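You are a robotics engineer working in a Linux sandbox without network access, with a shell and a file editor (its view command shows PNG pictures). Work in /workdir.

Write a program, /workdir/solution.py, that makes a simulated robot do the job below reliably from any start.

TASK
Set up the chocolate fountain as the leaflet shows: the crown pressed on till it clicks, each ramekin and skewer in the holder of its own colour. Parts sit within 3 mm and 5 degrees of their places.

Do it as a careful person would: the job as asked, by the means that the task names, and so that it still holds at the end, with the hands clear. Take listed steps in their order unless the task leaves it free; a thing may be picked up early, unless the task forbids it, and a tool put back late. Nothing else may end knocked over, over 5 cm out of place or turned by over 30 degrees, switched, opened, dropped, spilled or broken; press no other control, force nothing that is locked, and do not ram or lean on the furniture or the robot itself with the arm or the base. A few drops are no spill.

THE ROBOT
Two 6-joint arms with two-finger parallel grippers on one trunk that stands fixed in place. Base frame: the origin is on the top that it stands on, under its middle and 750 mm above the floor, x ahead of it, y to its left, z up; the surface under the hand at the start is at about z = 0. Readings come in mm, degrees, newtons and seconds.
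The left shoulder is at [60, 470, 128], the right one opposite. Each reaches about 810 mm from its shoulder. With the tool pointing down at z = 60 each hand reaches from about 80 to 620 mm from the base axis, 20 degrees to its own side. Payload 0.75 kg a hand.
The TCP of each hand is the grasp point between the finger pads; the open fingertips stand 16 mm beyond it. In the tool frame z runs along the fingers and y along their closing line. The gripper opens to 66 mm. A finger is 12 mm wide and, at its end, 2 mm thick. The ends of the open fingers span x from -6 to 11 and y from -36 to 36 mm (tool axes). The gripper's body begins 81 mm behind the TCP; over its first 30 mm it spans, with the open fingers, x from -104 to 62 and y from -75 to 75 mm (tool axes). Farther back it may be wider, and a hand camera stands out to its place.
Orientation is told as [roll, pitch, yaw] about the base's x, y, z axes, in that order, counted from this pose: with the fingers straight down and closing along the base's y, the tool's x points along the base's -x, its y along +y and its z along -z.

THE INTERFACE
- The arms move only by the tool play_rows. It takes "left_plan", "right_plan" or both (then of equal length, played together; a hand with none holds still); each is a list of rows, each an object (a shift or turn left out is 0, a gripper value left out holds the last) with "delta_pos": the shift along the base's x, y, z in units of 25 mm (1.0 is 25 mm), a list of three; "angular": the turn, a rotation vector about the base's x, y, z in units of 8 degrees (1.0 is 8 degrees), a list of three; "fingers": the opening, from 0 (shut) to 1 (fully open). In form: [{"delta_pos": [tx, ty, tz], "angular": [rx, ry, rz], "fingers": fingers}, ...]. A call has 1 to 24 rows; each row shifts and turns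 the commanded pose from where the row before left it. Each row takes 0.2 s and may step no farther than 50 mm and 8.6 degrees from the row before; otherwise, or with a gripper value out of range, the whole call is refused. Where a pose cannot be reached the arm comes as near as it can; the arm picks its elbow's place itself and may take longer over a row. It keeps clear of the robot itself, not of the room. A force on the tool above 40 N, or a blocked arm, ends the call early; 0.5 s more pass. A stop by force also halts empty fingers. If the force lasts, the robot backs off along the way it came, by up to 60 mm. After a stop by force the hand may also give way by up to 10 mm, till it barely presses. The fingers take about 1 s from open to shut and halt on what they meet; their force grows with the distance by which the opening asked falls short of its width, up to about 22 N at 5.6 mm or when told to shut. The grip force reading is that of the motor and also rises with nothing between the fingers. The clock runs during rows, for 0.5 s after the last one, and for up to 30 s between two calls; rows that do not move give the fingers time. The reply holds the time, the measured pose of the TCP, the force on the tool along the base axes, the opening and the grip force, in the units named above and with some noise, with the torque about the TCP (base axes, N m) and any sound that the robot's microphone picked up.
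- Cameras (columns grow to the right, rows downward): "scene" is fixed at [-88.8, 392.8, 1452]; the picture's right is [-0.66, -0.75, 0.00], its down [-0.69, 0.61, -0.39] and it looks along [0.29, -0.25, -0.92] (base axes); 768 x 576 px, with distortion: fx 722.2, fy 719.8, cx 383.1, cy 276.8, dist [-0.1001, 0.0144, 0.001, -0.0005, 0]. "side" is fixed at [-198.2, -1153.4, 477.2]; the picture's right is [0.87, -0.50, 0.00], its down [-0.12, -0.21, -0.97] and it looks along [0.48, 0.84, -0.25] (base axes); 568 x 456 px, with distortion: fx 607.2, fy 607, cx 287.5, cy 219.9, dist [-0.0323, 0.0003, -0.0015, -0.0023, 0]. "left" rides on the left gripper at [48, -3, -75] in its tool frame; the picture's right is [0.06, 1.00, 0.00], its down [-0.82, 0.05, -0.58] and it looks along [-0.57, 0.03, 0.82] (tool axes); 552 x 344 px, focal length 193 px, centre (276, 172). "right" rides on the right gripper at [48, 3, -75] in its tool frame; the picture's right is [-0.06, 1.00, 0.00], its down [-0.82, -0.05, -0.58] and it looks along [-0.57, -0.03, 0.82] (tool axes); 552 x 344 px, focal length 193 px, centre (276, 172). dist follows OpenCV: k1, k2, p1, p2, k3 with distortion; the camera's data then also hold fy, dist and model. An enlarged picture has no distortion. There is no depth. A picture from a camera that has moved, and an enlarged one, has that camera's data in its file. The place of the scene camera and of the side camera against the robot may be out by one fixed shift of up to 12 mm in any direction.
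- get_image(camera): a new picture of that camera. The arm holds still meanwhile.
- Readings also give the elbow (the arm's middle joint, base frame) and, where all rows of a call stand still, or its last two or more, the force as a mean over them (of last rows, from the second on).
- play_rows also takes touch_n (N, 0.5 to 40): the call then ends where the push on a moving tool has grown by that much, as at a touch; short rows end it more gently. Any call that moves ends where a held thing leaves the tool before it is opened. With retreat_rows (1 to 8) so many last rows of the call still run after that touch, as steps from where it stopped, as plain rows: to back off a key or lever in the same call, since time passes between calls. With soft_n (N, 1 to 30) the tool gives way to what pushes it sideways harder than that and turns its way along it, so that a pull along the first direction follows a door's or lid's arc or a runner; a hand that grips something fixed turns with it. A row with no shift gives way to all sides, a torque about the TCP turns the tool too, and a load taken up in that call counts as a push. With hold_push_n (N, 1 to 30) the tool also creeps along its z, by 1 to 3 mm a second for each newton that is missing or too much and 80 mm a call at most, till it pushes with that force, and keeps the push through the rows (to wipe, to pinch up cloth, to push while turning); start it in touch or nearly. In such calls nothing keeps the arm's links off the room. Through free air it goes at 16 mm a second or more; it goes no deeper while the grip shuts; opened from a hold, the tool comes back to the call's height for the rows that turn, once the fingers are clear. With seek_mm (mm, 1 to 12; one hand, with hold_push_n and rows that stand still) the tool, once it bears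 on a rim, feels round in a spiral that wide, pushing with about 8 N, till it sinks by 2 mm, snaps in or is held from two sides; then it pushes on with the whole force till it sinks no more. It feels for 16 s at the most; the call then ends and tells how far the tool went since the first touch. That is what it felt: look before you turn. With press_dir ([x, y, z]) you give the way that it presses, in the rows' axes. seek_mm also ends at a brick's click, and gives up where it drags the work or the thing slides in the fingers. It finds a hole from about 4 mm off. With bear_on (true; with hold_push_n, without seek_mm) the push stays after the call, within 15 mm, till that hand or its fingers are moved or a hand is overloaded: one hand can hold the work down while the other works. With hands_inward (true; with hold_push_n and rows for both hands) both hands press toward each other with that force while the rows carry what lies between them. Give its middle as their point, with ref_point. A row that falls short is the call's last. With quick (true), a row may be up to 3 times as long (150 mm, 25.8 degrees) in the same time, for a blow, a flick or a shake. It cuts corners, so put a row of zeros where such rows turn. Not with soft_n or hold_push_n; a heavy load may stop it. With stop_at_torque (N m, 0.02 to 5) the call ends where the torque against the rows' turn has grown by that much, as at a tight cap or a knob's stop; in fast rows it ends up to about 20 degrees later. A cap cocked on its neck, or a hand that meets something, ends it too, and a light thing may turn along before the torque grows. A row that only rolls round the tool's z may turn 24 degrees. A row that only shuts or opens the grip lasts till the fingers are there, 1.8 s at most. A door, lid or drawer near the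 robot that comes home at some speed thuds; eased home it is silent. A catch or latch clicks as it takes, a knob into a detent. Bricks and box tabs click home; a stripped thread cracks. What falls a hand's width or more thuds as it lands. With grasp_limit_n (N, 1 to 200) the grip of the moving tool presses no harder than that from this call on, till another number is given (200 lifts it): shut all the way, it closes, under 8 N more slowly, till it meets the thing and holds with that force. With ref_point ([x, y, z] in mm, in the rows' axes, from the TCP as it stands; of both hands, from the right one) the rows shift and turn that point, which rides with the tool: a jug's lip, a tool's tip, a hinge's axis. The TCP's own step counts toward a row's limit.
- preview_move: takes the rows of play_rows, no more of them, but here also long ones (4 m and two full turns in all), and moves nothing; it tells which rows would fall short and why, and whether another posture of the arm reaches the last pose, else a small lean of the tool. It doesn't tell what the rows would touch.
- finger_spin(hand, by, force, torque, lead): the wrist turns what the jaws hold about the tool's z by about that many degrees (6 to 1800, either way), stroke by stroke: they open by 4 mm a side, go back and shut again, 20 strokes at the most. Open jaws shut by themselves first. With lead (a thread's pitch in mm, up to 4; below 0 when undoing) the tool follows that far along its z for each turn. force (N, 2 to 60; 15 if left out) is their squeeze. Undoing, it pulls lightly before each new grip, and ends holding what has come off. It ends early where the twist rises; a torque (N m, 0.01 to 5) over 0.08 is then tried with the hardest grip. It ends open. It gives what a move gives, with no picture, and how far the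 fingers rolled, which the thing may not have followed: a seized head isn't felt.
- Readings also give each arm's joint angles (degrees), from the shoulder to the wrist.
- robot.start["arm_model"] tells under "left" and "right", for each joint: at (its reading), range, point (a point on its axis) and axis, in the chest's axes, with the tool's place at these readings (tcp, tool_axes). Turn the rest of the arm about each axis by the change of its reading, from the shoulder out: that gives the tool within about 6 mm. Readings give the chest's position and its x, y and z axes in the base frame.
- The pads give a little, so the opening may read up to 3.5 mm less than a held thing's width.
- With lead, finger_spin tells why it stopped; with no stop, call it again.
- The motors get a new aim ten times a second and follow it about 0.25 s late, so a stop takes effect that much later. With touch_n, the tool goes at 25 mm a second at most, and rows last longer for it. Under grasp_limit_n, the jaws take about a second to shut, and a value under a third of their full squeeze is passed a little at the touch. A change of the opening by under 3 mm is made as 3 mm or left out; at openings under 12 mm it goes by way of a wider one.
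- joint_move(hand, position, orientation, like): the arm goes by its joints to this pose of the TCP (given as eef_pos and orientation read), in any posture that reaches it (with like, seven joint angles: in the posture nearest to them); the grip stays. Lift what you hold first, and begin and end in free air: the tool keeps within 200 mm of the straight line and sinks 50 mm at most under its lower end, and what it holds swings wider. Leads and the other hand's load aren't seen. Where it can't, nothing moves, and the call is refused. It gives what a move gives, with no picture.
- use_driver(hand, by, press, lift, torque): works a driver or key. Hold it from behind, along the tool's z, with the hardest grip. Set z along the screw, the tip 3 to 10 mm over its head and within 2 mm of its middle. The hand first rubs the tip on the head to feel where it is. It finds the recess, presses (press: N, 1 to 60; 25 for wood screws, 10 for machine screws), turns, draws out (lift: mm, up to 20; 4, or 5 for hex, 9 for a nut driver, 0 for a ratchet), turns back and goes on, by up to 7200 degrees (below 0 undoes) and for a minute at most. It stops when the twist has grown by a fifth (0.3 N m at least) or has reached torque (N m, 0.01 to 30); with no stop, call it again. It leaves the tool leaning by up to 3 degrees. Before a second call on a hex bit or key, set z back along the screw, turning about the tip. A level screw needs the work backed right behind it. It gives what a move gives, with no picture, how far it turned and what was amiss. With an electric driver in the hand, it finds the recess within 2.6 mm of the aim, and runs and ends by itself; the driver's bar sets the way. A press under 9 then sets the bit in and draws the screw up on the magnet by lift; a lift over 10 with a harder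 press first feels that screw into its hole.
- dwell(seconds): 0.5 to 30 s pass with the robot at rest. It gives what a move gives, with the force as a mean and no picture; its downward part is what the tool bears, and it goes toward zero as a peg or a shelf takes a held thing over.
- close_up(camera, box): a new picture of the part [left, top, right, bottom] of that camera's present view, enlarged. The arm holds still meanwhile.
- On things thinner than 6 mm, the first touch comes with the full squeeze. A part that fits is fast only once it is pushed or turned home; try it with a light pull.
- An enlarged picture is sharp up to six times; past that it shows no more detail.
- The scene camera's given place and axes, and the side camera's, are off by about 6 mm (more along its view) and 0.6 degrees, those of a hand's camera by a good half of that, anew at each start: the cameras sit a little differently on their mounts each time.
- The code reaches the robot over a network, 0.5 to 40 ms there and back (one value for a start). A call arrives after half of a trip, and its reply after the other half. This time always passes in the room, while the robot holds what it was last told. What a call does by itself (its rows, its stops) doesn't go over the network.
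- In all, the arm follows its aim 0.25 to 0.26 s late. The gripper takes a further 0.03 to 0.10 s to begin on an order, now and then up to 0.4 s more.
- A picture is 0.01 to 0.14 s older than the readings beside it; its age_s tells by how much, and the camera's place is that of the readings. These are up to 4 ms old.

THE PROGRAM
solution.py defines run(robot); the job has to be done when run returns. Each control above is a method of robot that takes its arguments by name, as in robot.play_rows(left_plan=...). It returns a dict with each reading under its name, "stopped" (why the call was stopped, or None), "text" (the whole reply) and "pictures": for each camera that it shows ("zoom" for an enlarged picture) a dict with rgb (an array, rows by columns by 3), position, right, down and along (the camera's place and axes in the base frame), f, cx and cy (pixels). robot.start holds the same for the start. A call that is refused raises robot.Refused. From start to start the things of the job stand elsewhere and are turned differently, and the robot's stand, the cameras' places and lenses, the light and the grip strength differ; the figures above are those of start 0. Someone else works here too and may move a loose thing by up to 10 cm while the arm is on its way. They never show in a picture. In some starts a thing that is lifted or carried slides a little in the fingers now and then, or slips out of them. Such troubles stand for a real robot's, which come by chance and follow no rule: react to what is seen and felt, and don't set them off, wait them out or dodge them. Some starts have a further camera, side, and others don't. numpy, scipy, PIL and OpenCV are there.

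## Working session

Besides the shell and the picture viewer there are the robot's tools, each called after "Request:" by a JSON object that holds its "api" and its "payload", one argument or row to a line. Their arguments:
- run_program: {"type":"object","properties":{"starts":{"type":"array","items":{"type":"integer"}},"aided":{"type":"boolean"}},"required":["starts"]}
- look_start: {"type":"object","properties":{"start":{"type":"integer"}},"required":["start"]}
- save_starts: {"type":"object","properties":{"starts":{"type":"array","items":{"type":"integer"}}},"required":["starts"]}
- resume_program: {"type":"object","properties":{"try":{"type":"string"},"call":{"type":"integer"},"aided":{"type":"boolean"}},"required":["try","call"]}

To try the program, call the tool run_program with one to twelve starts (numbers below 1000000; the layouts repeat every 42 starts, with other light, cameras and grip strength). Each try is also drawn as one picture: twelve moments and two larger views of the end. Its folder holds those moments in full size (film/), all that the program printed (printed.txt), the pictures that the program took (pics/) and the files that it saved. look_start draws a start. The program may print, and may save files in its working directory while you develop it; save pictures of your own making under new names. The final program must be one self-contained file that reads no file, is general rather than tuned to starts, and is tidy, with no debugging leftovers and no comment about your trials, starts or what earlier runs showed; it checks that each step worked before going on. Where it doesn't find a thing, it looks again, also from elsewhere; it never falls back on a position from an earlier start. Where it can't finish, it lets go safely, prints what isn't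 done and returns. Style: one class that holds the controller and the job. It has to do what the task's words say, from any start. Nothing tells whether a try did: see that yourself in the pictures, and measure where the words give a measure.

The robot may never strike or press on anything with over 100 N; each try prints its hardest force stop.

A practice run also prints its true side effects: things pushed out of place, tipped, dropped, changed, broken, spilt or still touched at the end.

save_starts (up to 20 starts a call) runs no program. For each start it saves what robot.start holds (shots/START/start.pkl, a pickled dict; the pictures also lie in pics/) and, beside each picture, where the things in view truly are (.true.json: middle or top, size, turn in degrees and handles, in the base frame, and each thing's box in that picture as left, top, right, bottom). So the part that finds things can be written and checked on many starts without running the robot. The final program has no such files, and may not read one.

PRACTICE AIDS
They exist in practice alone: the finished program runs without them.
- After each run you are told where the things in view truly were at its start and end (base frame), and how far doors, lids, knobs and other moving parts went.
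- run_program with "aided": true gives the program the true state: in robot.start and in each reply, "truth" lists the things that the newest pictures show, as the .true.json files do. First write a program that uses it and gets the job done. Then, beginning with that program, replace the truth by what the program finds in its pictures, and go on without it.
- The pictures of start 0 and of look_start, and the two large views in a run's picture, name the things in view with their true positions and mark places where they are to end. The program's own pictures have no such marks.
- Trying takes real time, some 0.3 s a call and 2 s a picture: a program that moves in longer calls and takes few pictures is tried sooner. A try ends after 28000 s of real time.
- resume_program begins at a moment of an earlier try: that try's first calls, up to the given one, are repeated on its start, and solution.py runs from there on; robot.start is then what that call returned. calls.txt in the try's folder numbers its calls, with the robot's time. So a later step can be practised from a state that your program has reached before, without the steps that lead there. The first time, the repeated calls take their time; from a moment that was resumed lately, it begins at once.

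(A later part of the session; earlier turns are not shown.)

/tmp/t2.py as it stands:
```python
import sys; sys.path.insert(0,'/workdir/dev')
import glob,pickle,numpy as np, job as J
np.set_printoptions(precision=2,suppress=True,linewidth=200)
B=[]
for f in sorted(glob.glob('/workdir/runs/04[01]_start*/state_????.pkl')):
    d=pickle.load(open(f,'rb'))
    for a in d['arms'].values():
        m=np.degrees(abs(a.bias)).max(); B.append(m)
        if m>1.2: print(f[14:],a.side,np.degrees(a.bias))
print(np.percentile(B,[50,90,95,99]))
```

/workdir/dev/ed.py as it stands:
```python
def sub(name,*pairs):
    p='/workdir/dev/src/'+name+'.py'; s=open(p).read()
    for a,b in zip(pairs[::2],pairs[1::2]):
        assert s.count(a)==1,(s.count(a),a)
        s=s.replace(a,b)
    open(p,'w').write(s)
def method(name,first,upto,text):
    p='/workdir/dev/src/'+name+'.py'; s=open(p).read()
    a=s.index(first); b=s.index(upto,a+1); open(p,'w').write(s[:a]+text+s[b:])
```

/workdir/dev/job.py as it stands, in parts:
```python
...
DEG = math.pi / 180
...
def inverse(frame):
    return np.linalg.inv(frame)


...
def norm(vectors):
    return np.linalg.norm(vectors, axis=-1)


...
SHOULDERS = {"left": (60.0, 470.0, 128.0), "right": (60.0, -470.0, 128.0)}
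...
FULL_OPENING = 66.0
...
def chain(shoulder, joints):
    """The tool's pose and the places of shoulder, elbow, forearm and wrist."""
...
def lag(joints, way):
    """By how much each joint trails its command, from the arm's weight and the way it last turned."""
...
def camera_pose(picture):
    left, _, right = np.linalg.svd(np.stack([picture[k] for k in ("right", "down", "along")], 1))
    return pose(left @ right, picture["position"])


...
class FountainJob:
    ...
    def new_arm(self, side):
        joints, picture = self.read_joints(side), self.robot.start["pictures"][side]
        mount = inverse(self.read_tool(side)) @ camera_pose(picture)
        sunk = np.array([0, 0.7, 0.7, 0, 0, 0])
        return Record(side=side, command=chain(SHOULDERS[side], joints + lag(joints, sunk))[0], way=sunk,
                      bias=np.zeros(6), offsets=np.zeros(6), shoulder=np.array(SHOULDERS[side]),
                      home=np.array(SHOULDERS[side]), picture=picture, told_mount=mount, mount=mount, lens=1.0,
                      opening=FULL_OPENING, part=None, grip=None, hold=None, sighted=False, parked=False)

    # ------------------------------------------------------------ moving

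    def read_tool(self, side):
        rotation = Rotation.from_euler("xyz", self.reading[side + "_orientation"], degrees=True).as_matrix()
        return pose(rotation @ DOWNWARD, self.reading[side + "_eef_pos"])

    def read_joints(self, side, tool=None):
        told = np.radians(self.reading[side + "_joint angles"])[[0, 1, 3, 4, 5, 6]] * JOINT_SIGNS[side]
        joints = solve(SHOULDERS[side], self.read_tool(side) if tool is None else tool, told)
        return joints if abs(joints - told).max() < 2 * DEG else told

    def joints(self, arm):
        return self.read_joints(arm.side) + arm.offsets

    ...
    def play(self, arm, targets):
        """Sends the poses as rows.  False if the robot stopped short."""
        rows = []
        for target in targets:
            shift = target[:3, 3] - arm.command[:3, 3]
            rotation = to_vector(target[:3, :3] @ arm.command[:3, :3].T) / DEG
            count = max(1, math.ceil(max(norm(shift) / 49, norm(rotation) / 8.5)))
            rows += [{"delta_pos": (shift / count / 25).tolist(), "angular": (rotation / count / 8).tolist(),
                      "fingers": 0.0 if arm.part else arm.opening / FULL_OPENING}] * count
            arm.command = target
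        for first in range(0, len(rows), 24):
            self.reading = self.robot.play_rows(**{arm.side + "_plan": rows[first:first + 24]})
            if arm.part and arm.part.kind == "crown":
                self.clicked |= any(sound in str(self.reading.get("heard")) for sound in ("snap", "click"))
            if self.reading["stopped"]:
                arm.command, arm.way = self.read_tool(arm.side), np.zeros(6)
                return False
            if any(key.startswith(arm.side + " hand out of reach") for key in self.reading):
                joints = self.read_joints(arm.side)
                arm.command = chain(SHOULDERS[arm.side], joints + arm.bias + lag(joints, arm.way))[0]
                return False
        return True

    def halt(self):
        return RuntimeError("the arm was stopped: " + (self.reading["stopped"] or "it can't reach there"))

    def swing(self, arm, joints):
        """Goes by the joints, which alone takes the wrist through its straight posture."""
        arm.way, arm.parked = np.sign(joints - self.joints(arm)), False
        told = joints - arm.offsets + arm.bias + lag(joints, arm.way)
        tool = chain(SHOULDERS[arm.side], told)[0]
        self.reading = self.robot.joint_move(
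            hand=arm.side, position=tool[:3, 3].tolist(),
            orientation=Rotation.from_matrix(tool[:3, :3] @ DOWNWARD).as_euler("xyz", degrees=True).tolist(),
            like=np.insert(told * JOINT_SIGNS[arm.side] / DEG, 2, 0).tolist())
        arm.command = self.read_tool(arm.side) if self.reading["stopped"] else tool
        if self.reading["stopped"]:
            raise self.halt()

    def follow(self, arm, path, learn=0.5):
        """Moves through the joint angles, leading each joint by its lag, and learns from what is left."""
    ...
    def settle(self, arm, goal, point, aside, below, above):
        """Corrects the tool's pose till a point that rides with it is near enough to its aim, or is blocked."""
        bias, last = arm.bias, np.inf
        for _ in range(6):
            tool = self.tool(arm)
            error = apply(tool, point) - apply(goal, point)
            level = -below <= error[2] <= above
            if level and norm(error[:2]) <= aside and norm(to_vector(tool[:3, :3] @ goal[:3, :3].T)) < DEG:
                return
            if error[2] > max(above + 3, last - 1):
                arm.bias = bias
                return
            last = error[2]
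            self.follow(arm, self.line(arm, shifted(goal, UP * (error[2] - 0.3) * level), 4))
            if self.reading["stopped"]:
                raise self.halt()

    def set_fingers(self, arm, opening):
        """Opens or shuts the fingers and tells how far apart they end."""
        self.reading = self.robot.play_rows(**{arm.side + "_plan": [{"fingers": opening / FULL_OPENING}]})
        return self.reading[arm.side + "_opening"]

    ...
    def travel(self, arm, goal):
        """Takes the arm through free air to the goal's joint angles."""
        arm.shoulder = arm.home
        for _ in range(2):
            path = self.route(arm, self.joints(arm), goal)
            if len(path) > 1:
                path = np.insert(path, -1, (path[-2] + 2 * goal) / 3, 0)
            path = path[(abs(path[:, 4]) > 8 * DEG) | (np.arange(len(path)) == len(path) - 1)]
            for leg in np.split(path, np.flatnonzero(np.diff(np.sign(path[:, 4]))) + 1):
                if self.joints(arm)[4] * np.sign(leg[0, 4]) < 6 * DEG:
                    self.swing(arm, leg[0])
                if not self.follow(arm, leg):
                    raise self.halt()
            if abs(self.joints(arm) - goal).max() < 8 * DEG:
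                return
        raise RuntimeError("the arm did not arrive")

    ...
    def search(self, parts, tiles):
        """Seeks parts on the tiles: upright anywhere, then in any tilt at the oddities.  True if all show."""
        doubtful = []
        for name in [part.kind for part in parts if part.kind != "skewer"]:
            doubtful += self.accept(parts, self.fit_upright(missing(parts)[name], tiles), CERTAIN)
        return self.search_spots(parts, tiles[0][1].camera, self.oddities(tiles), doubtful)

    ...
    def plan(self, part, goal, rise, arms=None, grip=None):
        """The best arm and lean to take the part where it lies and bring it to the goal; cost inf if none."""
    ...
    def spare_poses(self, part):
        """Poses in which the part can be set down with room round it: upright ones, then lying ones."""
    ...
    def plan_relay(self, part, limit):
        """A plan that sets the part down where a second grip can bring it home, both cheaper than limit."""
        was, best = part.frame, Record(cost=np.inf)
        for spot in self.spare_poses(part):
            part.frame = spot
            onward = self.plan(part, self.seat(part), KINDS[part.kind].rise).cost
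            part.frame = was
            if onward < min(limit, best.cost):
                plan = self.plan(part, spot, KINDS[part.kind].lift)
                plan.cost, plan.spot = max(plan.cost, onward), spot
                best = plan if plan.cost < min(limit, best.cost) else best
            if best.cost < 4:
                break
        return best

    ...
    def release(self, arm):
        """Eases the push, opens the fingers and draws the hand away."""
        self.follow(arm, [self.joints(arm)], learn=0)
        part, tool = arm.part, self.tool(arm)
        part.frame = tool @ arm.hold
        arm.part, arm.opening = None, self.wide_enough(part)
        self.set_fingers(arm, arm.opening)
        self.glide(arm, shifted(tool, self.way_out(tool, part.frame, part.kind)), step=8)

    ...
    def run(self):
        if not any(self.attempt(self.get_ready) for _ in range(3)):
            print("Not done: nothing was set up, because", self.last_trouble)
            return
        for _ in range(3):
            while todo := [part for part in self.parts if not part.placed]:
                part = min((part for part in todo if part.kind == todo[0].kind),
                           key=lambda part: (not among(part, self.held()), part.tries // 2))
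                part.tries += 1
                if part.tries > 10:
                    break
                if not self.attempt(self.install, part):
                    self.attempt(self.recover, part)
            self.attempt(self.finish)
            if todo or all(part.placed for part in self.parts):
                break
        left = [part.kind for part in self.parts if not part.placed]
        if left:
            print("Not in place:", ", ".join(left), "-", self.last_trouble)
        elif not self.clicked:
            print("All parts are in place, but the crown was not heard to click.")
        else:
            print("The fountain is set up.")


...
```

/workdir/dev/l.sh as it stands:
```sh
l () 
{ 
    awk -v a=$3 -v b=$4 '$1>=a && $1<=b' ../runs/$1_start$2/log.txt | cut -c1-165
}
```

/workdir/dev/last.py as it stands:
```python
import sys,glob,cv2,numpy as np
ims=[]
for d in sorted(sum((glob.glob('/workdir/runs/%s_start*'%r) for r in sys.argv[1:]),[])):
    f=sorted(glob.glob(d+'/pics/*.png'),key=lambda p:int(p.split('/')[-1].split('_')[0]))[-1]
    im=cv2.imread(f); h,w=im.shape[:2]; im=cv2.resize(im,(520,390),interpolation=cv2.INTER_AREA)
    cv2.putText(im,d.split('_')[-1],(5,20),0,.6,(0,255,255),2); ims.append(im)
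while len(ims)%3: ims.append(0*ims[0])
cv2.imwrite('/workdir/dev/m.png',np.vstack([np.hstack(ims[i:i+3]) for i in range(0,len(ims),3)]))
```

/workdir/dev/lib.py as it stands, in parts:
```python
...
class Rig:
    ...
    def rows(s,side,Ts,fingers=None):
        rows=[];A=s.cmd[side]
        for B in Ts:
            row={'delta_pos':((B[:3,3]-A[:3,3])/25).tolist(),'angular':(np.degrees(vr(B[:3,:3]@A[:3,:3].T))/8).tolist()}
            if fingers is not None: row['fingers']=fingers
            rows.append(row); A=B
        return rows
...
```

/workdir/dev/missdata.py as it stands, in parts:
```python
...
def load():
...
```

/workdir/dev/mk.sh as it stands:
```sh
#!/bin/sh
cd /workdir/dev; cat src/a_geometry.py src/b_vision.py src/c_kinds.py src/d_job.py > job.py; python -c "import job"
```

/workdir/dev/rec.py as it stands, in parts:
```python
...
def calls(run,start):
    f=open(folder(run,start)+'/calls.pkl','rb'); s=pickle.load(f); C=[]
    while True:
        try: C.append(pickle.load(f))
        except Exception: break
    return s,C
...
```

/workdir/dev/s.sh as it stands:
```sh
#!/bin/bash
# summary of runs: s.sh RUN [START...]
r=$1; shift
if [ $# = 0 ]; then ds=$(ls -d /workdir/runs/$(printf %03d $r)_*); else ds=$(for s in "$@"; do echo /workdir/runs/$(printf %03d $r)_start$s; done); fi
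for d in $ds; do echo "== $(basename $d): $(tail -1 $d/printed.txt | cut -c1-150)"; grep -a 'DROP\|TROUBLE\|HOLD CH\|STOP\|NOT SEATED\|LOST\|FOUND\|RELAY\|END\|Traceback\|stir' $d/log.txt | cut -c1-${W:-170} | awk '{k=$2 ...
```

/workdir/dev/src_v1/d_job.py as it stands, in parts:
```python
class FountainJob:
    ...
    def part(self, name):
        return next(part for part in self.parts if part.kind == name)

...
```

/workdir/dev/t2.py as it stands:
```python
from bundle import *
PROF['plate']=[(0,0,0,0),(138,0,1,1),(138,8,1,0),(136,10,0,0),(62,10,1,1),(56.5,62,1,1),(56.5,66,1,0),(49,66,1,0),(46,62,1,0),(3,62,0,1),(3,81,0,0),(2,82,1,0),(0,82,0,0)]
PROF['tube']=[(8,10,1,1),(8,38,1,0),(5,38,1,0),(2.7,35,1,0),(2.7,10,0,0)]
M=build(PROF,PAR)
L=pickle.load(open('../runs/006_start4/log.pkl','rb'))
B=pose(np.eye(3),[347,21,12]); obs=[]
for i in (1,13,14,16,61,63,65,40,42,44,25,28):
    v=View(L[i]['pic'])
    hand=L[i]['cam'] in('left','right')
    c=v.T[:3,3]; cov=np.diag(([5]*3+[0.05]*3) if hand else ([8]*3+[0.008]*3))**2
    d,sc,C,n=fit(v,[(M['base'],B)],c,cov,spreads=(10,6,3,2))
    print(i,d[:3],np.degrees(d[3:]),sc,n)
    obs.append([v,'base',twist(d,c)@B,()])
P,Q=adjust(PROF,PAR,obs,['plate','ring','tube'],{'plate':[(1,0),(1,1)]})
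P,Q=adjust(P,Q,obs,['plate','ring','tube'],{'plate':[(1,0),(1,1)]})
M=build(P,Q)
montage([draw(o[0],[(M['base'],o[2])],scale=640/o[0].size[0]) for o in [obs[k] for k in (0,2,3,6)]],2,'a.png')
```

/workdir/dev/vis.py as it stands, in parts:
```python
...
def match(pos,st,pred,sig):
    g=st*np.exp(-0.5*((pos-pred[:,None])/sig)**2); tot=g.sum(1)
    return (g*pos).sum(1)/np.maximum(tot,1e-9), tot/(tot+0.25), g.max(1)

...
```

```bash
cd /workdir/dev; . ./l.sh; l 040 145 96 172 | cut -c1-170 | grep -v "fit \|locate"; echo ...; l 040 145 338 480 | cut -c1-170 | grep -v "fit \|locate\| tip "
```

```text
  96 DONE ramekin [0.4 0.2 0.6] t0.2
  96 INSTALL ramekin [ 323.4 -315.5   12.4] t0.5 191s
  98   travel right [-50. -15.  85.   0. 100.   0.] err [ 1.6 -0.   0.6]
 100   plan ('right', 40, 3.6) 0.6s
 102   travel right [   6.   11.  113.   32.   83. -135.] err [ 0.3 -2.3  0.5]
 107   settle 1 [0.8 0.2 1.1]
 108   grip 0 -> 51.9
 109 STOP stopped in row 5 (right hand): the held thing left the tool; the commanded pose is now the measured one
 109 TROUBLE RuntimeError('the arm was stopped: stopped in row 5 (right hand): the held thing left the tool; the commanded pose is now the measured one') < install f
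 110   grip 0 -> 0.0
 110 LOST ramekin [ 324.  -314.7   43.3] t0.3
 113   travel right [-50. -15.  85.   0. 100.   0.] err [4.3 0.8 3. ]
 117 INSTALL ramekin None 227s
 120   note ramekin 0.92 ev 0.92 [ 323.1 -310.3   12.1] t0.1 slid -6.0 new 1.00
 120 FOUND ramekin [ 323.1 -310.3   12.1] t0.1 0
 120   plan ('right', 40, 3.6) 0.6s
 121   travel right [ 55.  12. 112. -32.  84. 136.] err [ 0.1 -2.2  1.2]
 128   settle 3 [-0.2  0.9 -0.4]
 129   grip 0 -> 52.6
 132   travel right [ 75.  51.  45. -32.  58.  56.] err [-3.4  0.5 -3.4]
 135   push to 12 h 13.9 off [-1.6  1.3] F [2.8, 9.6, -0.7]
 138   settle 2 [-0.4  0.   2.1]
 139   push to -2 h 1.3 off [-0.7  0. ] F [-0.3, 0.0, 5.6]
 140   push to -3 h 1.2 off [-0.4  1. ] F [-7.1, -23.4, 1.3]
 144 DONE ramekin [0.1 0.7 1.1] t0.1
 144 INSTALL ramekin [ 227.8 -252.2   27.3] t91.0 265s
 146   travel right [-50. -15.  85.   0. 100.   0.] err [-0.2  0.2 -0.6]
 148   plan ('right', 40, 2.2) 0.4s
 150   travel right [102.   1. 140. -51.  70. -39.] err [ 1.3 -5.  -0.7]
 156   settle 2 [-0.3  0.7 -0.7]
 157   grip 0 -> 52.1
 161   travel right [ 77.  36.  72. -41.  55.  77.] err [ 0.6 -0.  -6.8]
 165   settle 1 [ 0.5 -0.5  1.7]
 166   push to -2 h 1.7 off [ 0.1 -0.7] F [2.0, 4.0, 4.0]
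 167   push to -3 h 0.5 off [ 0.2 -0.5] F [-3.1, -13.1, 2.5]
 171 DONE ramekin [-0.2 -0.1  0.6] t0.4
 171 INSTALL basin [453.3 308.5  12.1] t0.1 307s
...
 338 DONE medium tier [-0.5  1.   0.2] t0.4
 338 INSTALL small tier [ 410.2 -216.3   12.6] t0.2 564s
 339   travel left [ 50. -15.  85.   0. 100.   0.] err [0.4 0.5 0.8]
 341   plan ('right', 45, 3.1) 0.6s
 342   travel right [ 54.  37.  76. -36.  95. 130.] err [ 1.5 -2.6  2. ]
 349   settle 3 [-0.6 -0.   0.5]
 350   grip 0 -> 35.8
 354   travel right [58. 28. 53.  3. 54. -4.] err [-0.2  0.4 -2.9]
 357   push to 40 h 35.5 off [1.1 0. ] F [10.6, 17.5, 5.0]
 358   settle 0 [ 1.   0.  -2.3]
 359   push to 28 h 24.2 off [ 0.4 -0.5] F [13.4, 19.2, 4.2]
 361   settle 1 [ 0.2  0.2 -2. ]
 362   push to 14 h 10.5 off [-0.3 -0.9] F [12.3, 17.7, 3.3]
 363   push to 4 h 0.5 off [-0.4 -1.5] F [10.1, 16.1, 3.4]
 364   push to -3 h -0.4 off [ 0.4 -0.7] F [9.4, 13.9, 5.7]
 368 DONE small tier [-0.6 -1.3  0.3] t0.0
 368 INSTALL crown [ 410.  -370.2    0.3] t0.9 616s
 370   travel right [-50. -15.  85.   0. 100.   0.] err [ 2.1  0.8 -0. ]
 372   plan ('right', 45, 2.3) 0.4s
 374   travel right [ -10.   14.  117.   48.   68. -127.] err [-1.7 -0.2  1.9]
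 379   settle 1 [ 0.9 -0.6 -0.2]
 380   grip 0 -> 49.3
 383   travel right [58. 29. 50.  2. 56. -3.] err [ 1.1  2.  -9.8]
 386   settle 1 [ 0.4 -0.3 -0.1]
 387   push to 15 h 12.0 off [ 0.1 -0.4] F [12.2, 19.9, 4.9]
 392   settle 4 [0.2 0.1 2.3]
 393   push to 1 h 2.0 off [-0.9 -0.2] F [0.7, 0.0, 2.5]
 394 HEARD heard: snap
 394   push to -4 h 1.0 off [0.1 1.9] F [6.5, 9.0, 10.6]
 398 DONE crown [-1.2 -1.5  1. ] t0.2
 398 INSTALL skewer [ 503.  -107.4   24. ] t1.3 661s
 400   travel right [-50. -15.  85.   0. 100.   0.] err [3.2 3.  0.4]
 401   plan ('right', 25, 2.7) 0.1s
 403   travel right [ 31.  31.  55.  20.  78. -50.] err [ 1.9 -1.6  3.5]
 408   settle 1 [ 0.5 -0.9  0.3]
 409   grip 0 -> 10.6
 413   travel right [47. 43. 33.  1. 79. -3.] err [-0.7  0.6 -0.6]
 421   push to 36 h 50.6 off [4.9 4.1] F [20.9, 21.4, 6.9]
 422   stir to 36 h 50.0 off [5.5 3.9] F [13.6, 12.8, 2.2]
 422 TROUBLE RuntimeError('the skewer jams') < install place pass_gate descend
 423   grip 0 -> 10.6
 423 INSTALL skewer [487.8  -7.7  74.3] t1.9 696s
 425   travel right [50. 46. 27. -9. 83. 19.] err [ 2.   1.8 16.7]
 426 TROUBLE RuntimeError('out of reach') < install place sight_tip glide line
 427   grip 0 -> 10.6
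 427 INSTALL skewer [491.5  -4.4  93.4] t4.2 700s
 429   travel right [69. 15. 64. -0. 78. -2.] err [-0.1 -2.1 10.9]
 430   plan ('left', 90, 4.5) 0.3s
 432   swing left [-50. -12. 127.   6. -13.  -5.] [-50. -12. 127.   7. -14.  -6.]
 433   travel left [-67. -12. 134.   6. -32.  -5.] err [-2.4  0.6 -4.9]
 438   settle 2 [-0.9 -0.5  0.1]
 439   grip 0 -> 10.6
 442   travel right [-50. -15.  85.   0. 100.   0.] err [2.  3.4 1.8]
 444   travel left [-68.   0. 126.   4. -34.  -3.] err [ 0.7 -0.5 -0.5]
 445   plan ('right', 30, 8.3) 0.1s
 446   travel right [ 58.  16.  57.  23.  88. -49.] err [3.4 0.5 4.7]
 451   settle 2 [ 0.5 -1.   1.2]
 452   grip 0 -> 10.6
 456   swing left [-29. -12. 121.   4.   9.  -3.] [-29. -12. 121.   4.   8.  -3.]
 457   travel left [ 50. -15.  85.   0. 100.   0.] err [ 2.7 -1.2 -1.4]
 459   travel right [ 41.  42.  37.  20.  76. -40.] err [ 0.2  1.8 -1.7]
 467   push to 36 h 35.3 off [ 0.2 -0.6] F [22.6, 17.8, 3.8]
 468   settle 0 [1.1 0.3 1.3]
 469   push to 22 h 22.9 off [-1.7 -0.8] F [21.1, 18.3, 5.2]
 470   push to 4 h 4.9 off [-1.5 -0.6] F [3.1, 2.3, 4.2]
 471   mouth 2.27 0.39
 472   push to -3 h -1.1 off [-0.1  2.1] F [13.0, 10.4, 8.4]
 476 DONE skewer [-0.  0.  0.] t0.0
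 476 INSTALL skewer [ 503.4 -224.6   24. ] t1.4 778s
 478   travel right [-50. -15.  85.   0. 100.   0.] err [3.  1.9 1. ]
 480   plan None 0.1s
 480   PASS ('right', 90, 3.4)
```

```bash
cd /workdir/dev; cat > /tmp/t4.py <<'E'
import sys; sys.path.insert(0,'/workdir/dev')
import glob,pickle,numpy as np, job as J, rec, re
np.set_printoptions(precision=1,suppress=True,linewidth=200)
for d in sorted(glob.glob('/workdir/runs/0[34]*_start*')):
    run,start=int(d[14:17]),int(d.split('start')[1])
    if run<34: continue
    try: L=open(d+'/log.txt').read().splitlines(); s,C=rec.calls(run,start)
    except Exception: continue
    for n,(name,kw,r) in enumerate(C):
        if r.get('stopped') and name=='play_rows':
            side='left' if 'left_plan' in kw else 'right'
            nxt=next((c for c in C[n+1:] if side+'_eef_pos' in c[2]),None)
            if nxt is None: continue
            mv=np.sum([x.get('delta_pos',[0,0,0]) for x in nxt[1].get(side+'_plan',[{}])],0)*25
            later=sorted(f for f in glob.glob(d+'/state_????.pkl') if int(f[-8:-4])>n)
            b=[np.degrees(abs(pickle.load(open(f,'rb'))['arms'][side].bias)).max() for f in later[:4]]
            print(d[14:],n+1,r['stopped'][28:62],np.array(r[side+'_eef_pos']),'then',np.array(nxt[2][side+'_eef_pos'])-r[side+'_eef_pos'],'cmd',mv,'bias',np.array(b))
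E
python /tmp/t4.py
```

```text
036_start125 80 ): the held thing left the tool; t [203.9 -92.9 182.8] then [0. 0. 0.] cmd [0 0 0] bias [0.5 0.5 0.8 0.6]
039_start142 185 : the held thing left the tool; th [223.8 176.1 105.6] then [0. 0. 0.] cmd [0 0 0] bias [0.2 0.9 0.4 0.5]
040_start145 109 ): the held thing left the tool; t [ 326.9 -311.7   82.1] then [0. 0. 0.] cmd [0 0 0] bias [1.  2.  1.6 1.3]
040_start147 78 ): the held thing left the tool; t [ 319.4 -375.    74.8] then [0. 0. 0.] cmd [0 0 0] bias [0.5 0.4 0.5 1. ]
040_start150 259 : the held thing left the tool; th [243.8 501.1  77.5] then [0. 0. 0.] cmd [0 0 0] bias [0.8 0.7 0.8 0.9]
040_start150 281 : the held thing left the tool; th [322.5 446.4 136.2] then [0. 0. 0.] cmd [0 0 0] bias [0.7 0.8 0.9 1. ]
041_start155 141 ): the force on the tool passed it [ 143.2 -351.4   21.3] then [0.3 1.9 1.5] cmd [0 0 0] bias [2.  1.3 0.7 0.5]
041_start155 158 ): the force on the tool passed it [ 150.8 -351.7   24.8] then [0.  0.1 0.1] cmd [0 0 0] bias [1.3 0.7 0.5 0.6]
041_start155 209 ): the force on the tool passed it [ 140.9 -331.1   30.8] then [0.  0.1 0. ] cmd [0 0 0] bias [0.5 0.7 1.4 2. ]
```

```bash
cd /workdir/dev; cp -r src src_v6; cat > /tmp/e1.py <<'E'
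import sys; sys.path.insert(0,'/workdir/dev')
from ed import *
sub('d_job','''                      opening=FULL_OPENING, part=None, grip=None, hold=None, sighted=False, parked=False)
''','''                      opening=FULL_OPENING, part=None, grip=None, hold=None, sighted=False, parked=False,
                      adrift=False)
''',
'''        """Sends the poses as rows.  False if the robot stopped short."""''',
'''        """Sends the poses as rows.  False if the robot stopped short: its command is then known only roughly."""''',
'''                arm.command, arm.way = self.read_tool(arm.side), np.zeros(6)
                return False
''','''                arm.command, arm.way, arm.adrift = self.read_tool(arm.side), np.zeros(6), True
                return False
''',
'''                joints = self.read_joints(arm.side)
                arm.command = chain(''','''                joints, arm.adrift = self.read_joints(arm.side), True
                arm.command = chain(''',
'''        """Goes by the joints, which alone takes the wrist through its straight posture."""''',
'''        """Goes by the joints, which alone takes the wrist through its straight posture and sets the command anew."""''',
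'''        arm.command = self.read_tool(arm.side) if self.reading["stopped"] else tool
        if self.reading["stopped"]:
            raise self.halt()
''','''        arm.adrift = bool(self.reading["stopped"])
        arm.command = self.read_tool(arm.side) if arm.adrift else tool
        if arm.adrift:
            raise self.halt()
''',
'''            if error[2] > max(above + 3, last - 1):
                arm.bias = bias
                return
''','''            if error[2] > max(above + 3, last - 1) or abs(arm.bias - bias).max() > DEG:
                arm.bias = bias
                self.ease(arm)
                return
''',
'''    def set_fingers(self, arm, opening):''','''    def ease(self, arm):
        """Takes the push out of an arm that bears on something."""
        self.follow(arm, [self.joints(arm)], learn=0)

    def set_fingers(self, arm, opening):''',
'''        """Eases the push, opens the fingers and draws the hand away."""
        self.follow(arm, [self.joints(arm)], learn=0)
''','''        """Opens the fingers and draws the hand away."""
        self.ease(arm)
''',
'''            if abs(self.joints(arm) - goal).max() < 8 * DEG:
                return
''','''            if arm.adrift:
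                arm.bias = np.zeros(6)
                self.swing(arm, goal)
            if abs(self.joints(arm) - goal).max() < 8 * DEG:
                return
''',
'''        was, best = part.frame, Record(cost=np.inf)
        for spot in self.spare_poses(part):
            part.frame = spot
''','''        was, best = part.frame, Record(cost=np.inf)
        for spot in self.spare_poses(part) if self.plan(part, was, 0).cost < np.inf else ():
            part.frame = spot
''',
'''part.tries > 10''','''part.tries > 14''')
E
python /tmp/e1.py; ./mk.sh; awk 'length>120' job.py; cat > /tmp/t5.py <<'E'
import sys; sys.path.insert(0,'/workdir/dev')
import glob,pickle,numpy as np, job as J, rec, re
# how often would a settle in earlier runs have learnt more than one degree?
np.set_printoptions(precision=1,suppress=True,linewidth=200)
out=[]
for d in sorted(glob.glob('/workdir/runs/0[34]*_start*')):
    run,start=int(d[14:17]),int(d.split('start')[1])
    if run<36: continue
    try: L=open(d+'/log.txt').read().splitlines(); s,C=rec.calls(run,start)
    except Exception: continue
    for i,l in enumerate(L):
        m=re.match(r'\s*(\d+)\s+settle (\d+) (.*)',l)
        if m and int(m[2])>=3:
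            n,k=int(m[1]),int(m[2]); side='left' if 'left_plan' in C[n-1][1] else 'right'
            if side+'_plan' not in C[n-1][1]: continue
            tot=np.cumsum([np.sum([x['delta_pos'] for x in C[j][1][side+'_plan']],0)*25 for j in range(n-k+1,n)],0)
            out.append((np.linalg.norm(tot,axis=1).max(),d[14:],n,k,m[3],L[i+1][5:40]))
out.sort(reverse=True); print(len(out))
for o in out[:20]: print(o)
E
python /tmp/t5.py
```

```text
267
(np.float64(34.15988507230766), '041_start155', 228, 6, '[6.9 0.2 2.8]', 'TROUBLE RuntimeError("the fingers d')
(np.float64(24.953629518090214), '039_start143', 83, 6, '[ 0.6  1.1 -3.1]', '  grip 0 -> 52.2')
(np.float64(23.971410294843263), '041_start155', 94, 5, '[-0.3  0.9  0.1]', '  push to -2 h 1.3 off [ 0.1 -0.4] ')
(np.float64(22.063823927584632), '036_start126', 468, 6, '[ 0.2 -0.4 -1.5]', '  grip 0 -> 10.6')
(np.float64(21.25821501083223), '036_start126', 85, 6, '[-0.7  0.4  1.7]', '  grip 0 -> 52.6')
(np.float64(18.09960907528448), '039_start144', 109, 6, '[-0.2 -0.3 -0.3]', '  grip 0 -> 52.5')
(np.float64(17.285585415551903), '038_start137', 142, 5, '[-0.1 -0.1 -1.5]', '  push to -2 h 0.6 off [ 0.5 -0. ] ')
(np.float64(17.032423076856805), '039_start141', 116, 6, '[-0.5 -0.1 -1.3]', '  grip 0 -> 52.7')
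(np.float64(16.805929614855817), '039_start140', 183, 3, '[ 0.1 -0.3 -0.8]', '  push to 10 h 12.5 off [-0.5  0.9]')
(np.float64(16.13481543070102), '038_start138', 468, 4, '[-0.7  0.2 -0.4]', '  grip 0 -> 10.7')
(np.float64(15.791522372769673), '041_start154', 437, 4, '[ 0.4 -0.2  2.1]', '  push to 22 h 23.2 off [1. 0.] F [')
(np.float64(15.6880666296431), '037_start133', 236, 4, '[ 0.2 -0.5  1.8]', '  push to 4 h 5.8 off [-1.  -1.5] F')
(np.float64(15.644292993238599), '041_start155', 247, 6, '[4.8 0.8 1.5]', 'TROUBLE RuntimeError("the fingers d')
(np.float64(15.489378015208342), '037_start133', 441, 3, '[ 0.1 -0.4 -0.1]', '  grip 0 -> 10.5')
(np.float64(14.627815319424574), '036_start125', 290, 3, '[ 0.3  0.1 -1.3]', '  push to 19 h 19.8 off [-1.2 -0.1]')
(np.float64(13.864210743834333), '038_start138', 394, 3, '[-0.2  0.6  2.3]', '  push to 22 h 23.4 off [-1.1 -0.5]')
(np.float64(13.756286478353314), '038_start138', 359, 6, '[ 0.2 -1.5 -1.7]', '  push to 1 h 2.4 off [-1.1 -0.6] F')
(np.float64(13.74801049378568), '037_start129', 533, 6, '[-0.1  0.5  1.3]', '  grip 0 -> 10.4')
(np.float64(13.59581436370023), '037_start133', 554, 5, '[-0.   0.2  0.2]', '  grip 0 -> 10.5')
(np.float64(13.457547125386153), '037_start133', 640, 6, '[0.7 0.1 0.3]', '  grip 0 -> 10.5')
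```

```bash
cd /workdir/dev; cat > /tmp/e2.py <<'E'
import sys; sys.path.insert(0,'/workdir/dev')
from ed import *
sub('d_job','''        joints, picture = self.read_joints(side), self.robot.start["pictures"][side]
        mount = inverse(self.read_tool(side)) @ camera_pose(picture)
        sunk = np.array([0, 0.7, 0.7, 0, 0, 0])
        return Record(side=side, command=chain(SHOULDERS[side], joints + lag(joints, sunk))[0], way=sunk,
                      bias=np.zeros(6), offsets=np.zeros(6), shoulder=np.array(SHOULDERS[side]),
                      home=np.array(SHOULDERS[side]), picture=picture, told_mount=mount, mount=mount, lens=1.0,
                      opening=FULL_OPENING, part=None, grip=None, hold=None, sighted=False, parked=False,
                      adrift=False)
''','''        picture = self.robot.start["pictures"][side]
        mount = inverse(self.read_tool(side)) @ camera_pose(picture)
        return Record(side=side, command=self.read_tool(side), adrift=True, way=np.zeros(6), bias=np.zeros(6),
                      offsets=np.zeros(6), shoulder=np.array(SHOULDERS[side]), home=np.array(SHOULDERS[side]),
                      picture=picture, told_mount=mount, mount=mount, lens=1.0,
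                      opening=FULL_OPENING, part=None, grip=None, hold=None, sighted=False, parked=False)
''')
E
python /tmp/e2.py; ./mk.sh; awk 'length>120' job.py; cat wrapper.py; cmp wrapper.py ../solution.py; ls drops.txt
```

```text
import os; os.environ['OPENBLAS_NUM_THREADS']='1'
import sys; sys.path.insert(0,'/workdir/dev')
from harness import run
ls: cannot access 'drops.txt': No such file or directory
```

Request:
{"api": "run_program", "payload": {
  "starts": [155,197,189,153,157,158]
}}

```text
start 155: the program ran to its end; ended at 945 s after 657 calls; force stops 0; side effects: none; picture: runs/042_start155/film.png
truly, at the start (base frame, mm): fountain base middle [347.0, 71.0, 54.0], turned -90.0 degrees; fountain basin middle [406.0, 308.0, 32.0], turned -90.0 degrees; auger middle [447.0, 443.0, 95.0], turned -90.0 degrees; fountain tower middle [360.0, -129.0, 77.0], turned -90.0 degrees; large tier middle [307.0, 426.0, 27.0], turned -90.0 degrees; medium tier middle [255.0, 283.0, 25.0], turned -90.0 degrees; small tier middle [360.0, -217.0, 24.0], turned -90.0 degrees; strawberry ramekin middle [149.0, -246.0, 27.0], turned -94.0 degrees; sponge ramekin middle [150.0, -345.0, 27.0], turned -91.0 degrees; marshmallow ramekin middle [239.0, -132.0, 34.0], turned 180.0 degrees; dipping skewer middle [455.0, -144.0, 88.0], turned -90.0 degrees; dipping skewer middle [452.0, -302.0, 88.0], turned -90.0 degrees; dipping skewer middle [452.0, -224.0, 88.0], turned -90.0 degrees; dipping skewer middle [455.0, -108.0, 88.0], turned -90.0 degrees; dipping skewer middle [456.0, -262.0, 88.0], turned -90.0 degrees; dipping skewer middle [455.0, -186.0, 88.0], turned -90.0 degrees
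truly, at the end (base frame, mm): fountain base middle [347.0, 71.0, 54.0], turned -90.0 degrees; fountain basin middle [348.0, 70.0, 98.0], turned -120.0 degrees; auger middle [347.0, 71.0, 153.0], turned -134.0 degrees; fountain tower middle [348.0, 69.0, 147.0], turned -80.0 degrees; large tier middle [348.0, 69.0, 136.0], turned -90.0 degrees; medium tier middle [348.0, 69.0, 165.0], turned -102.0 degrees; small tier middle [348.0, 69.0, 191.0], turned -41.0 degrees; strawberry ramekin middle [271.0, 145.0, 46.0], turned 74.0 degrees; sponge ramekin middle [242.0, 70.0, 46.0], turned 36.0 degrees; marshmallow ramekin middle [271.0, -3.0, 46.0], turned -171.0 degrees; dipping skewer middle [356.0, 193.0, 88.0], turned 41.0 degrees; dipping skewer middle [397.0, 182.0, 88.0], turned 20.0 degrees; dipping skewer middle [432.0, 155.0, 88.0], turned 39.0 degrees; dipping skewer middle [435.0, -10.0, 88.0], turned -122.0 degrees; dipping skewer middle [400.0, -36.0, 88.0], turned -69.0 degrees; dipping skewer middle [357.0, -46.0, 88.0], turned -61.0 degrees
The fountain is set up.

start 197: the program ran to its end; ended at 934 s after 651 calls; force stops 0; side effects: none; picture: runs/042_start197/film.png
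truly, at the start (base frame, mm): fountain base middle [347.0, 71.0, 54.0], turned -90.0 degrees; fountain basin middle [406.0, 308.0, 32.0], turned -90.0 degrees; auger middle [447.0, 443.0, 95.0], turned -90.0 degrees; fountain tower middle [360.0, -129.0, 77.0], turned -90.0 degrees; large tier middle [307.0, 426.0, 27.0], turned -90.0 degrees; medium tier middle [255.0, 283.0, 25.0], turned -90.0 degrees; small tier middle [360.0, -217.0, 24.0], turned -90.0 degrees; strawberry ramekin middle [149.0, -246.0, 27.0], turned -94.0 degrees; sponge ramekin middle [150.0, -345.0, 27.0], turned -91.0 degrees; marshmallow ramekin middle [239.0, -132.0, 34.0], turned 180.0 degrees; dipping skewer middle [455.0, -144.0, 88.0], turned -90.0 degrees; dipping skewer middle [452.0, -302.0, 88.0], turned -90.0 degrees; dipping skewer middle [452.0, -224.0, 88.0], turned -90.0 degrees; dipping skewer middle [455.0, -108.0, 88.0], turned -90.0 degrees; dipping skewer middle [456.0, -262.0, 88.0], turned -90.0 degrees; dipping skewer middle [455.0, -186.0, 88.0], turned -90.0 degrees
truly, at the end (base frame, mm): fountain base middle [347.0, 71.0, 54.0], turned -90.0 degrees; fountain basin middle [348.0, 71.0, 98.0], turned -110.0 degrees; auger middle [348.0, 71.0, 153.0], turned -146.0 degrees; fountain tower middle [348.0, 70.0, 147.0], turned -82.0 degrees; large tier middle [349.0, 70.0, 136.0], turned -131.0 degrees; medium tier middle [348.0, 70.0, 165.0], turned -101.0 degrees; small tier middle [348.0, 70.0, 191.0], turned -43.0 degrees; strawberry ramekin middle [272.0, 144.0, 46.0], turned 76.0 degrees; sponge ramekin middle [243.0, 71.0, 46.0], turned 59.0 degrees; marshmallow ramekin middle [272.0, -2.0, 46.0], turned -171.0 degrees; dipping skewer middle [358.0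, 190.0, 88.0], turned 32.0 degrees; dipping skewer middle [397.0, 181.0, 88.0], turned 22.0 degrees; dipping skewer middle [433.0, 155.0, 88.0], turned 30.0 degrees; dipping skewer middle [431.0, -14.0, 88.0], turned -120.0 degrees; dipping skewer middle [399.0, -40.0, 88.0], turned -70.0 degrees; dipping skewer middle [359.0, -49.0, 88.0], turned -81.0 degrees
The fountain is set up.

start 189: the program ran to its end; ended at 1033 s after 693 calls; force stops 0; side effects: none; picture: runs/042_start189/film.png
truly, at the start (base frame, mm): fountain base middle [382.0, 35.0, 54.0], turned -89.0 degrees; fountain basin middle [437.0, 274.0, 32.0], turned -89.0 degrees; auger middle [475.0, 409.0, 95.0], turned -89.0 degrees; fountain tower middle [390.0, -170.0, 77.0], turned -45.0 degrees; large tier middle [261.0, 445.0, 24.0], turned 100.0 degrees; medium tier middle [295.0, 262.0, 25.0], turned -172.0 degrees; small tier middle [401.0, -252.0, 24.0], turned -89.0 degrees; strawberry ramekin middle [252.0, -190.0, 34.0], turned -30.0 degrees; sponge ramekin middle [195.0, -344.0, 27.0], turned -89.0 degrees; marshmallow ramekin middle [318.0, -375.0, 34.0], turned 57.0 degrees; dipping skewer middle [494.0, -177.0, 88.0], turned -89.0 degrees; dipping skewer middle [495.0, -336.0, 88.0], turned -89.0 degrees; dipping skewer middle [493.0, -258.0, 88.0], turned -89.0 degrees; dipping skewer middle [494.0, -142.0, 88.0], turned -89.0 degrees; dipping skewer middle [498.0, -295.0, 88.0], turned -89.0 degrees; dipping skewer middle [495.0, -220.0, 88.0], turned -89.0 degrees
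truly, at the end (base frame, mm): fountain base middle [382.0, 35.0, 54.0], turned -89.0 degrees; fountain basin middle [382.0, 34.0, 98.0], turned -115.0 degrees; auger middle [383.0, 35.0, 153.0], turned -144.0 degrees; fountain tower middle [382.0, 34.0, 147.0], turned -14.0 degrees; large tier middle [383.0, 33.0, 136.0], turned -31.0 degrees; medium tier middle [382.0, 33.0, 165.0], turned -179.0 degrees; small tier middle [383.0, 34.0, 191.0], turned -29.0 degrees; strawberry ramekin middle [306.0, 106.0, 46.0], turned 12.0 degrees; sponge ramekin middle [277.0, 33.0, 46.0], turned -171.0 degrees; marshmallow ramekin middle [308.0, -40.0, 46.0], turned 99.0 degrees; dipping skewer middle [386.0, 156.0, 88.0], turned 12.0 degrees; dipping skewer middle [430.0, 147.0, 88.0], turned 34.0 degrees; dipping skewer middle [466.0, 123.0, 88.0], turned 41.0 degrees; dipping skewer middle [468.0, -48.0, 88.0], turned -119.0 degrees; dipping skewer middle [433.0, -73.0, 88.0], turned -70.0 degrees; dipping skewer middle [392.0, -82.0, 88.0], turned -70.0 degrees
The fountain is set up.

start 153: the program ran to its end; ended at 1041 s after 686 calls; force stops 0; side effects: none; picture: runs/042_start153/film.png
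truly, at the start (base frame, mm): fountain base middle [385.0, 20.0, 54.0], turned -89.0 degrees; fountain basin middle [439.0, 258.0, 32.0], turned -89.0 degrees; auger middle [478.0, 394.0, 95.0], turned -89.0 degrees; fountain tower middle [417.0, -178.0, 77.0], turned 104.0 degrees; large tier middle [276.0, 380.0, 27.0], turned 83.0 degrees; medium tier middle [273.0, 240.0, 25.0], turned -104.0 degrees; small tier middle [520.0, -438.0, 12.0], turned 23.0 degrees; strawberry ramekin middle [310.0, -177.0, 34.0], turned -89.0 degrees; sponge ramekin middle [194.0, -351.0, 27.0], turned 97.0 degrees; marshmallow ramekin middle [324.0, -276.0, 34.0], turned -45.0 degrees; dipping skewer middle [497.0, -192.0, 88.0], turned -89.0 degrees; dipping skewer middle [497.0, -351.0, 88.0], turned -89.0 degrees; dipping skewer middle [496.0, -273.0, 88.0], turned -89.0 degrees; dipping skewer middle [496.0, -157.0, 88.0], turned -89.0 degrees; dipping skewer middle [500.0, -311.0, 88.0], turned -89.0 degrees; dipping skewer middle [498.0, -235.0, 88.0], turned -89.0 degrees
truly, at the end (base frame, mm): fountain base middle [385.0, 20.0, 54.0], turned -89.0 degrees; fountain basin middle [384.0, 21.0, 98.0], turned -72.0 degrees; auger middle [385.0, 20.0, 153.0], turned -134.0 degrees; fountain tower middle [384.0, 21.0, 147.0], turned 155.0 degrees; large tier middle [384.0, 21.0, 136.0], turned 34.0 degrees; medium tier middle [384.0, 21.0, 165.0], turned -95.0 degrees; small tier middle [384.0, 21.0, 191.0], turned 53.0 degrees; strawberry ramekin middle [309.0, 90.0, 46.0], turned -150.0 degrees; sponge ramekin middle [280.0, 18.0, 46.0], turned -32.0 degrees; marshmallow ramekin middle [311.0, -55.0, 46.0], turned -24.0 degrees; dipping skewer middle [390.0, 141.0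, 88.0], turned 13.0 degrees; dipping skewer middle [432.0, 131.0, 88.0], turned 42.0 degrees; dipping skewer middle [469.0, 106.0, 88.0], turned 42.0 degrees; dipping skewer middle [471.0, -63.0, 88.0], turned -130.0 degrees; dipping skewer middle [437.0, -89.0, 88.0], turned -58.0 degrees; dipping skewer middle [398.0, -97.0, 88.0], turned -69.0 degrees
The fountain is set up.

start 157: the program ran to its end; ended at 851 s after 631 calls; force stops 0; side effects: none; picture: runs/042_start157/film.png
truly, at the start (base frame, mm): fountain base middle [397.0, 71.0, 54.0], turned -90.0 degrees; fountain basin middle [456.0, 308.0, 32.0], turned -90.0 degrees; auger middle [497.0, 443.0, 95.0], turned -90.0 degrees; fountain tower middle [410.0, -129.0, 77.0], turned -90.0 degrees; large tier middle [280.0, 442.0, 27.0], turned -42.0 degrees; medium tier middle [305.0, 283.0, 25.0], turned -90.0 degrees; small tier middle [398.0, -255.0, 24.0], turned -14.0 degrees; strawberry ramekin middle [318.0, -124.0, 34.0], turned -90.0 degrees; sponge ramekin middle [227.0, -145.0, 28.0], turned 125.0 degrees; marshmallow ramekin middle [284.0, -313.0, 34.0], turned 160.0 degrees; dipping skewer middle [505.0, -143.0, 88.0], turned -90.0 degrees; dipping skewer middle [502.0, -302.0, 88.0], turned -90.0 degrees; dipping skewer middle [502.0, -224.0, 88.0], turned -90.0 degrees; dipping skewer middle [505.0, -108.0, 88.0], turned -90.0 degrees; dipping skewer middle [506.0, -262.0, 88.0], turned -90.0 degrees; dipping skewer middle [505.0, -186.0, 88.0], turned -90.0 degrees
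truly, at the end (base frame, mm): fountain base middle [397.0, 71.0, 54.0], turned -90.0 degrees; fountain basin middle [397.0, 72.0, 98.0], turned -119.0 degrees; auger middle [398.0, 71.0, 153.0], turned -141.0 degrees; fountain tower middle [398.0, 72.0, 147.0], turned -82.0 degrees; large tier middle [398.0, 71.0, 136.0], turned -82.0 degrees; medium tier middle [398.0, 71.0, 165.0], turned -104.0 degrees; small tier middle [398.0, 72.0, 191.0], turned 124.0 degrees; strawberry ramekin middle [321.0, 144.0, 46.0], turned -66.0 degrees; sponge ramekin middle [292.0, 72.0, 46.0], turned 68.0 degrees; marshmallow ramekin middle [322.0, -1.0, 46.0], turned -180.0 degrees; dipping skewer middle [406.0, 193.0, 88.0], turned 10.0 degrees; dipping skewer middle [446.0, 181.0, 88.0], turned 21.0 degrees; dipping skewer middle [482.0, 156.0, 88.0], turned 41.0 degrees; dipping skewer middle [484.0, -15.0, 88.0], turned -119.0 degrees; dipping skewer middle [447.0, -37.0, 88.0], turned -80.0 degrees; dipping skewer middle [406.0, -47.0, 88.0], turned -70.0 degrees
The fountain is set up.

start 158: the program ran to its end; ended at 1089 s after 726 calls; force stops 0; side effects: none; picture: runs/042_start158/film.png
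truly, at the start (base frame, mm): fountain base middle [347.0, 71.0, 54.0], turned -90.0 degrees; fountain basin middle [406.0, 308.0, 32.0], turned -90.0 degrees; auger middle [447.0, 443.0, 95.0], turned -90.0 degrees; fountain tower middle [324.0, -121.0, 77.0], turned -144.0 degrees; large tier middle [307.0, 426.0, 27.0], turned -90.0 degrees; medium tier middle [217.0, 297.0, 25.0], turned 169.0 degrees; small tier middle [324.0, -243.0, 24.0], turned 170.0 degrees; strawberry ramekin middle [246.0, -127.0, 34.0], turned 9.0 degrees; sponge ramekin middle [230.0, -207.0, 34.0], turned -93.0 degrees; marshmallow ramekin middle [147.0, -295.0, 27.0], turned 92.0 degrees; dipping skewer middle [455.0, -144.0, 88.0], turned -90.0 degrees; dipping skewer middle [452.0, -302.0, 88.0], turned -90.0 degrees; dipping skewer middle [452.0, -224.0, 88.0], turned -90.0 degrees; dipping skewer middle [455.0, -108.0, 88.0], turned -90.0 degrees; dipping skewer middle [456.0, -262.0, 88.0], turned -90.0 degrees; dipping skewer middle [455.0, -186.0, 88.0], turned -90.0 degrees
truly, at the end (base frame, mm): fountain base middle [347.0, 71.0, 54.0], turned -90.0 degrees; fountain basin middle [349.0, 70.0, 98.0], turned -110.0 degrees; auger middle [348.0, 71.0, 153.0], turned -122.0 degrees; fountain tower middle [349.0, 71.0, 147.0], turned -121.0 degrees; large tier middle [350.0, 71.0, 136.0], turned -138.0 degrees; medium tier middle [350.0, 71.0, 165.0], turned 168.0 degrees; small tier middle [349.0, 70.0, 191.0], turned -140.0 degrees; strawberry ramekin middle [273.0, 143.0, 46.0], turned 99.0 degrees; sponge ramekin middle [242.0, 70.0, 46.0], turned -102.0 degrees; marshmallow ramekin middle [272.0, -2.0, 46.0], turned -78.0 degrees; dipping skewer middle [353.0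, 190.0, 88.0], turned 28.0 degrees; dipping skewer middle [396.0, 178.0, 88.0], turned 28.0 degrees; dipping skewer middle [431.0, 155.0, 88.0], turned 39.0 degrees; dipping skewer middle [432.0, -15.0, 88.0], turned -122.0 degrees; dipping skewer middle [397.0, -39.0, 88.0], turned -70.0 degrees; dipping skewer middle [355.0, -47.0, 88.0], turned -61.0 degrees
The fountain is set up.
```

```bash
cd /workdir/dev; ./s.sh 42 | grep -v ' stir \|LOST' | cut -c1-190; sed -i 's/04\[01\]/042/' /tmp/t2.py; python /tmp/t2.py; python last.py 042; cat > /tmp/t6.py <<'E'
import glob,re,sys,numpy as np
for run in sys.argv[1:]:
    E=[];S=[]
    for f in glob.glob('/workdir/runs/%s_start*/log.txt'%run):
        for l in open(f):
            m=re.search(r'travel .* err \[(.*)\]',l)
            if m: E.append(np.linalg.norm([float(x) for x in m[1].split()]))
            m=re.search(r'settle (\d)',l)
            if m: S.append(int(m[1]))
    print(run,len(E),np.percentile(E,[50,90,99,100]).round(1),np.mean(S).round(2),np.mean(np.array(S)>=6).round(3))
E
python /tmp/t6.py 037 038 039 040 041 042
```

```text
== 042_start153: The fountain is set up.
 131   RELAY ('right', 80, 7.1) [163.2 -43.   27. ] t90.0 31.3s
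 138 STOP short row 2 (row 2: the arm would meet the robot's body; short by 4.0 mm and 0.0 degrees)
 139 TROUBLE RuntimeError("the fingers don't get round the ramekin") < install fetch close_in
 150   RELAY ('right', 90, 10.4) [163.2 -43.   27. ] t90.0 35.2s
 199 TROUBLE RuntimeError('the basin is not where it was') < install fetch close_in aim_at
 209 FOUND basin [393.7 242.7  12.3] t0.1 None
 686 END 1799s cpu 204s mem 756MB
== 042_start155: The fountain is set up.
 129   RELAY ('right', 150, 30.4) [ 208.2 -118.    39. ] t90.0 41.6s
 281 TROUBLE RuntimeError('the large tier is not where it was') < install fetch close_in aim_at
 291 FOUND large tier [248.8 415.4  12.5] t0.1 None
 657 END 1605s cpu 152s mem 648MB
== 042_start157: The fountain is set up.
 631 END 1581s cpu 109s mem 720MB
== 042_start158: The fountain is set up.
  86 STOP stopped in row 7 (left hand): the held thing left the tool; the commanded pose is now the measured one
  86 TROUBLE RuntimeError('the arm was stopped: stopped in row 7 (left hand): the held thing left the tool; the commanded pose is now the measured one') < install place a
  99 FOUND ramekin [302.9 -85.5 112.4] t164.9 0
  99   RELAY ('right', 105, 10.6) [138.6  90.3  27. ] t90.0 38.1s
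 102 TROUBLE RuntimeError('the ramekin is not where it was') < install fetch close_in aim_at
 193 FOUND ramekin [321.3 -83.2  54.8] t164.4 0
 193   RELAY ('left', -140, 30.6) [109.7 117.   27. ] t90.0 50.7s
 726 END 1900s cpu 233s mem 599MB
== 042_start189: The fountain is set up.
 130 STOP short row 4 (row 4: the arm would meet the robot's body; short by 4.0 mm and 0.0 degrees)
 130 TROUBLE RuntimeError("the arm was stopped: it can't reach there") < install fetch close_in glide
 140   RELAY None None 35.3s
 147 STOP short row 2 (row 2: the arm would meet the robot's body; short by 4.0 mm and 0.0 degrees)
 148 TROUBLE RuntimeError("the fingers don't get round the ramekin") < install fetch close_in
 158   RELAY ('right', 95, 10.1) [148.2  17.   27. ] t90.0 40.2s
 693 END 1683s cpu 177s mem 607MB
== 042_start197: The fountain is set up.
 126   RELAY ('right', 150, 29.5) [ 118.2 -118.    27. ] t90.0 41.6s
 651 END 1685s cpu 148s mem 634MB
[0.27 0.48 0.6  0.8 ]
037 448 [2.3 4.3 7.  9.6] 1.54 0.041
038 446 [ 2.3  4.1  7.2 10.7] 1.58 0.026
039 467 [ 2.3  4.2  7.5 12.4] 1.58 0.054
040 473 [ 2.4  5.2 10.2 16.9] 1.58 0.04
041 413 [ 2.4  4.7 17.8 27.1] 1.38 0.038
042 475 [ 2.   4.   7.1 11.7] 1.55 0.029
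```

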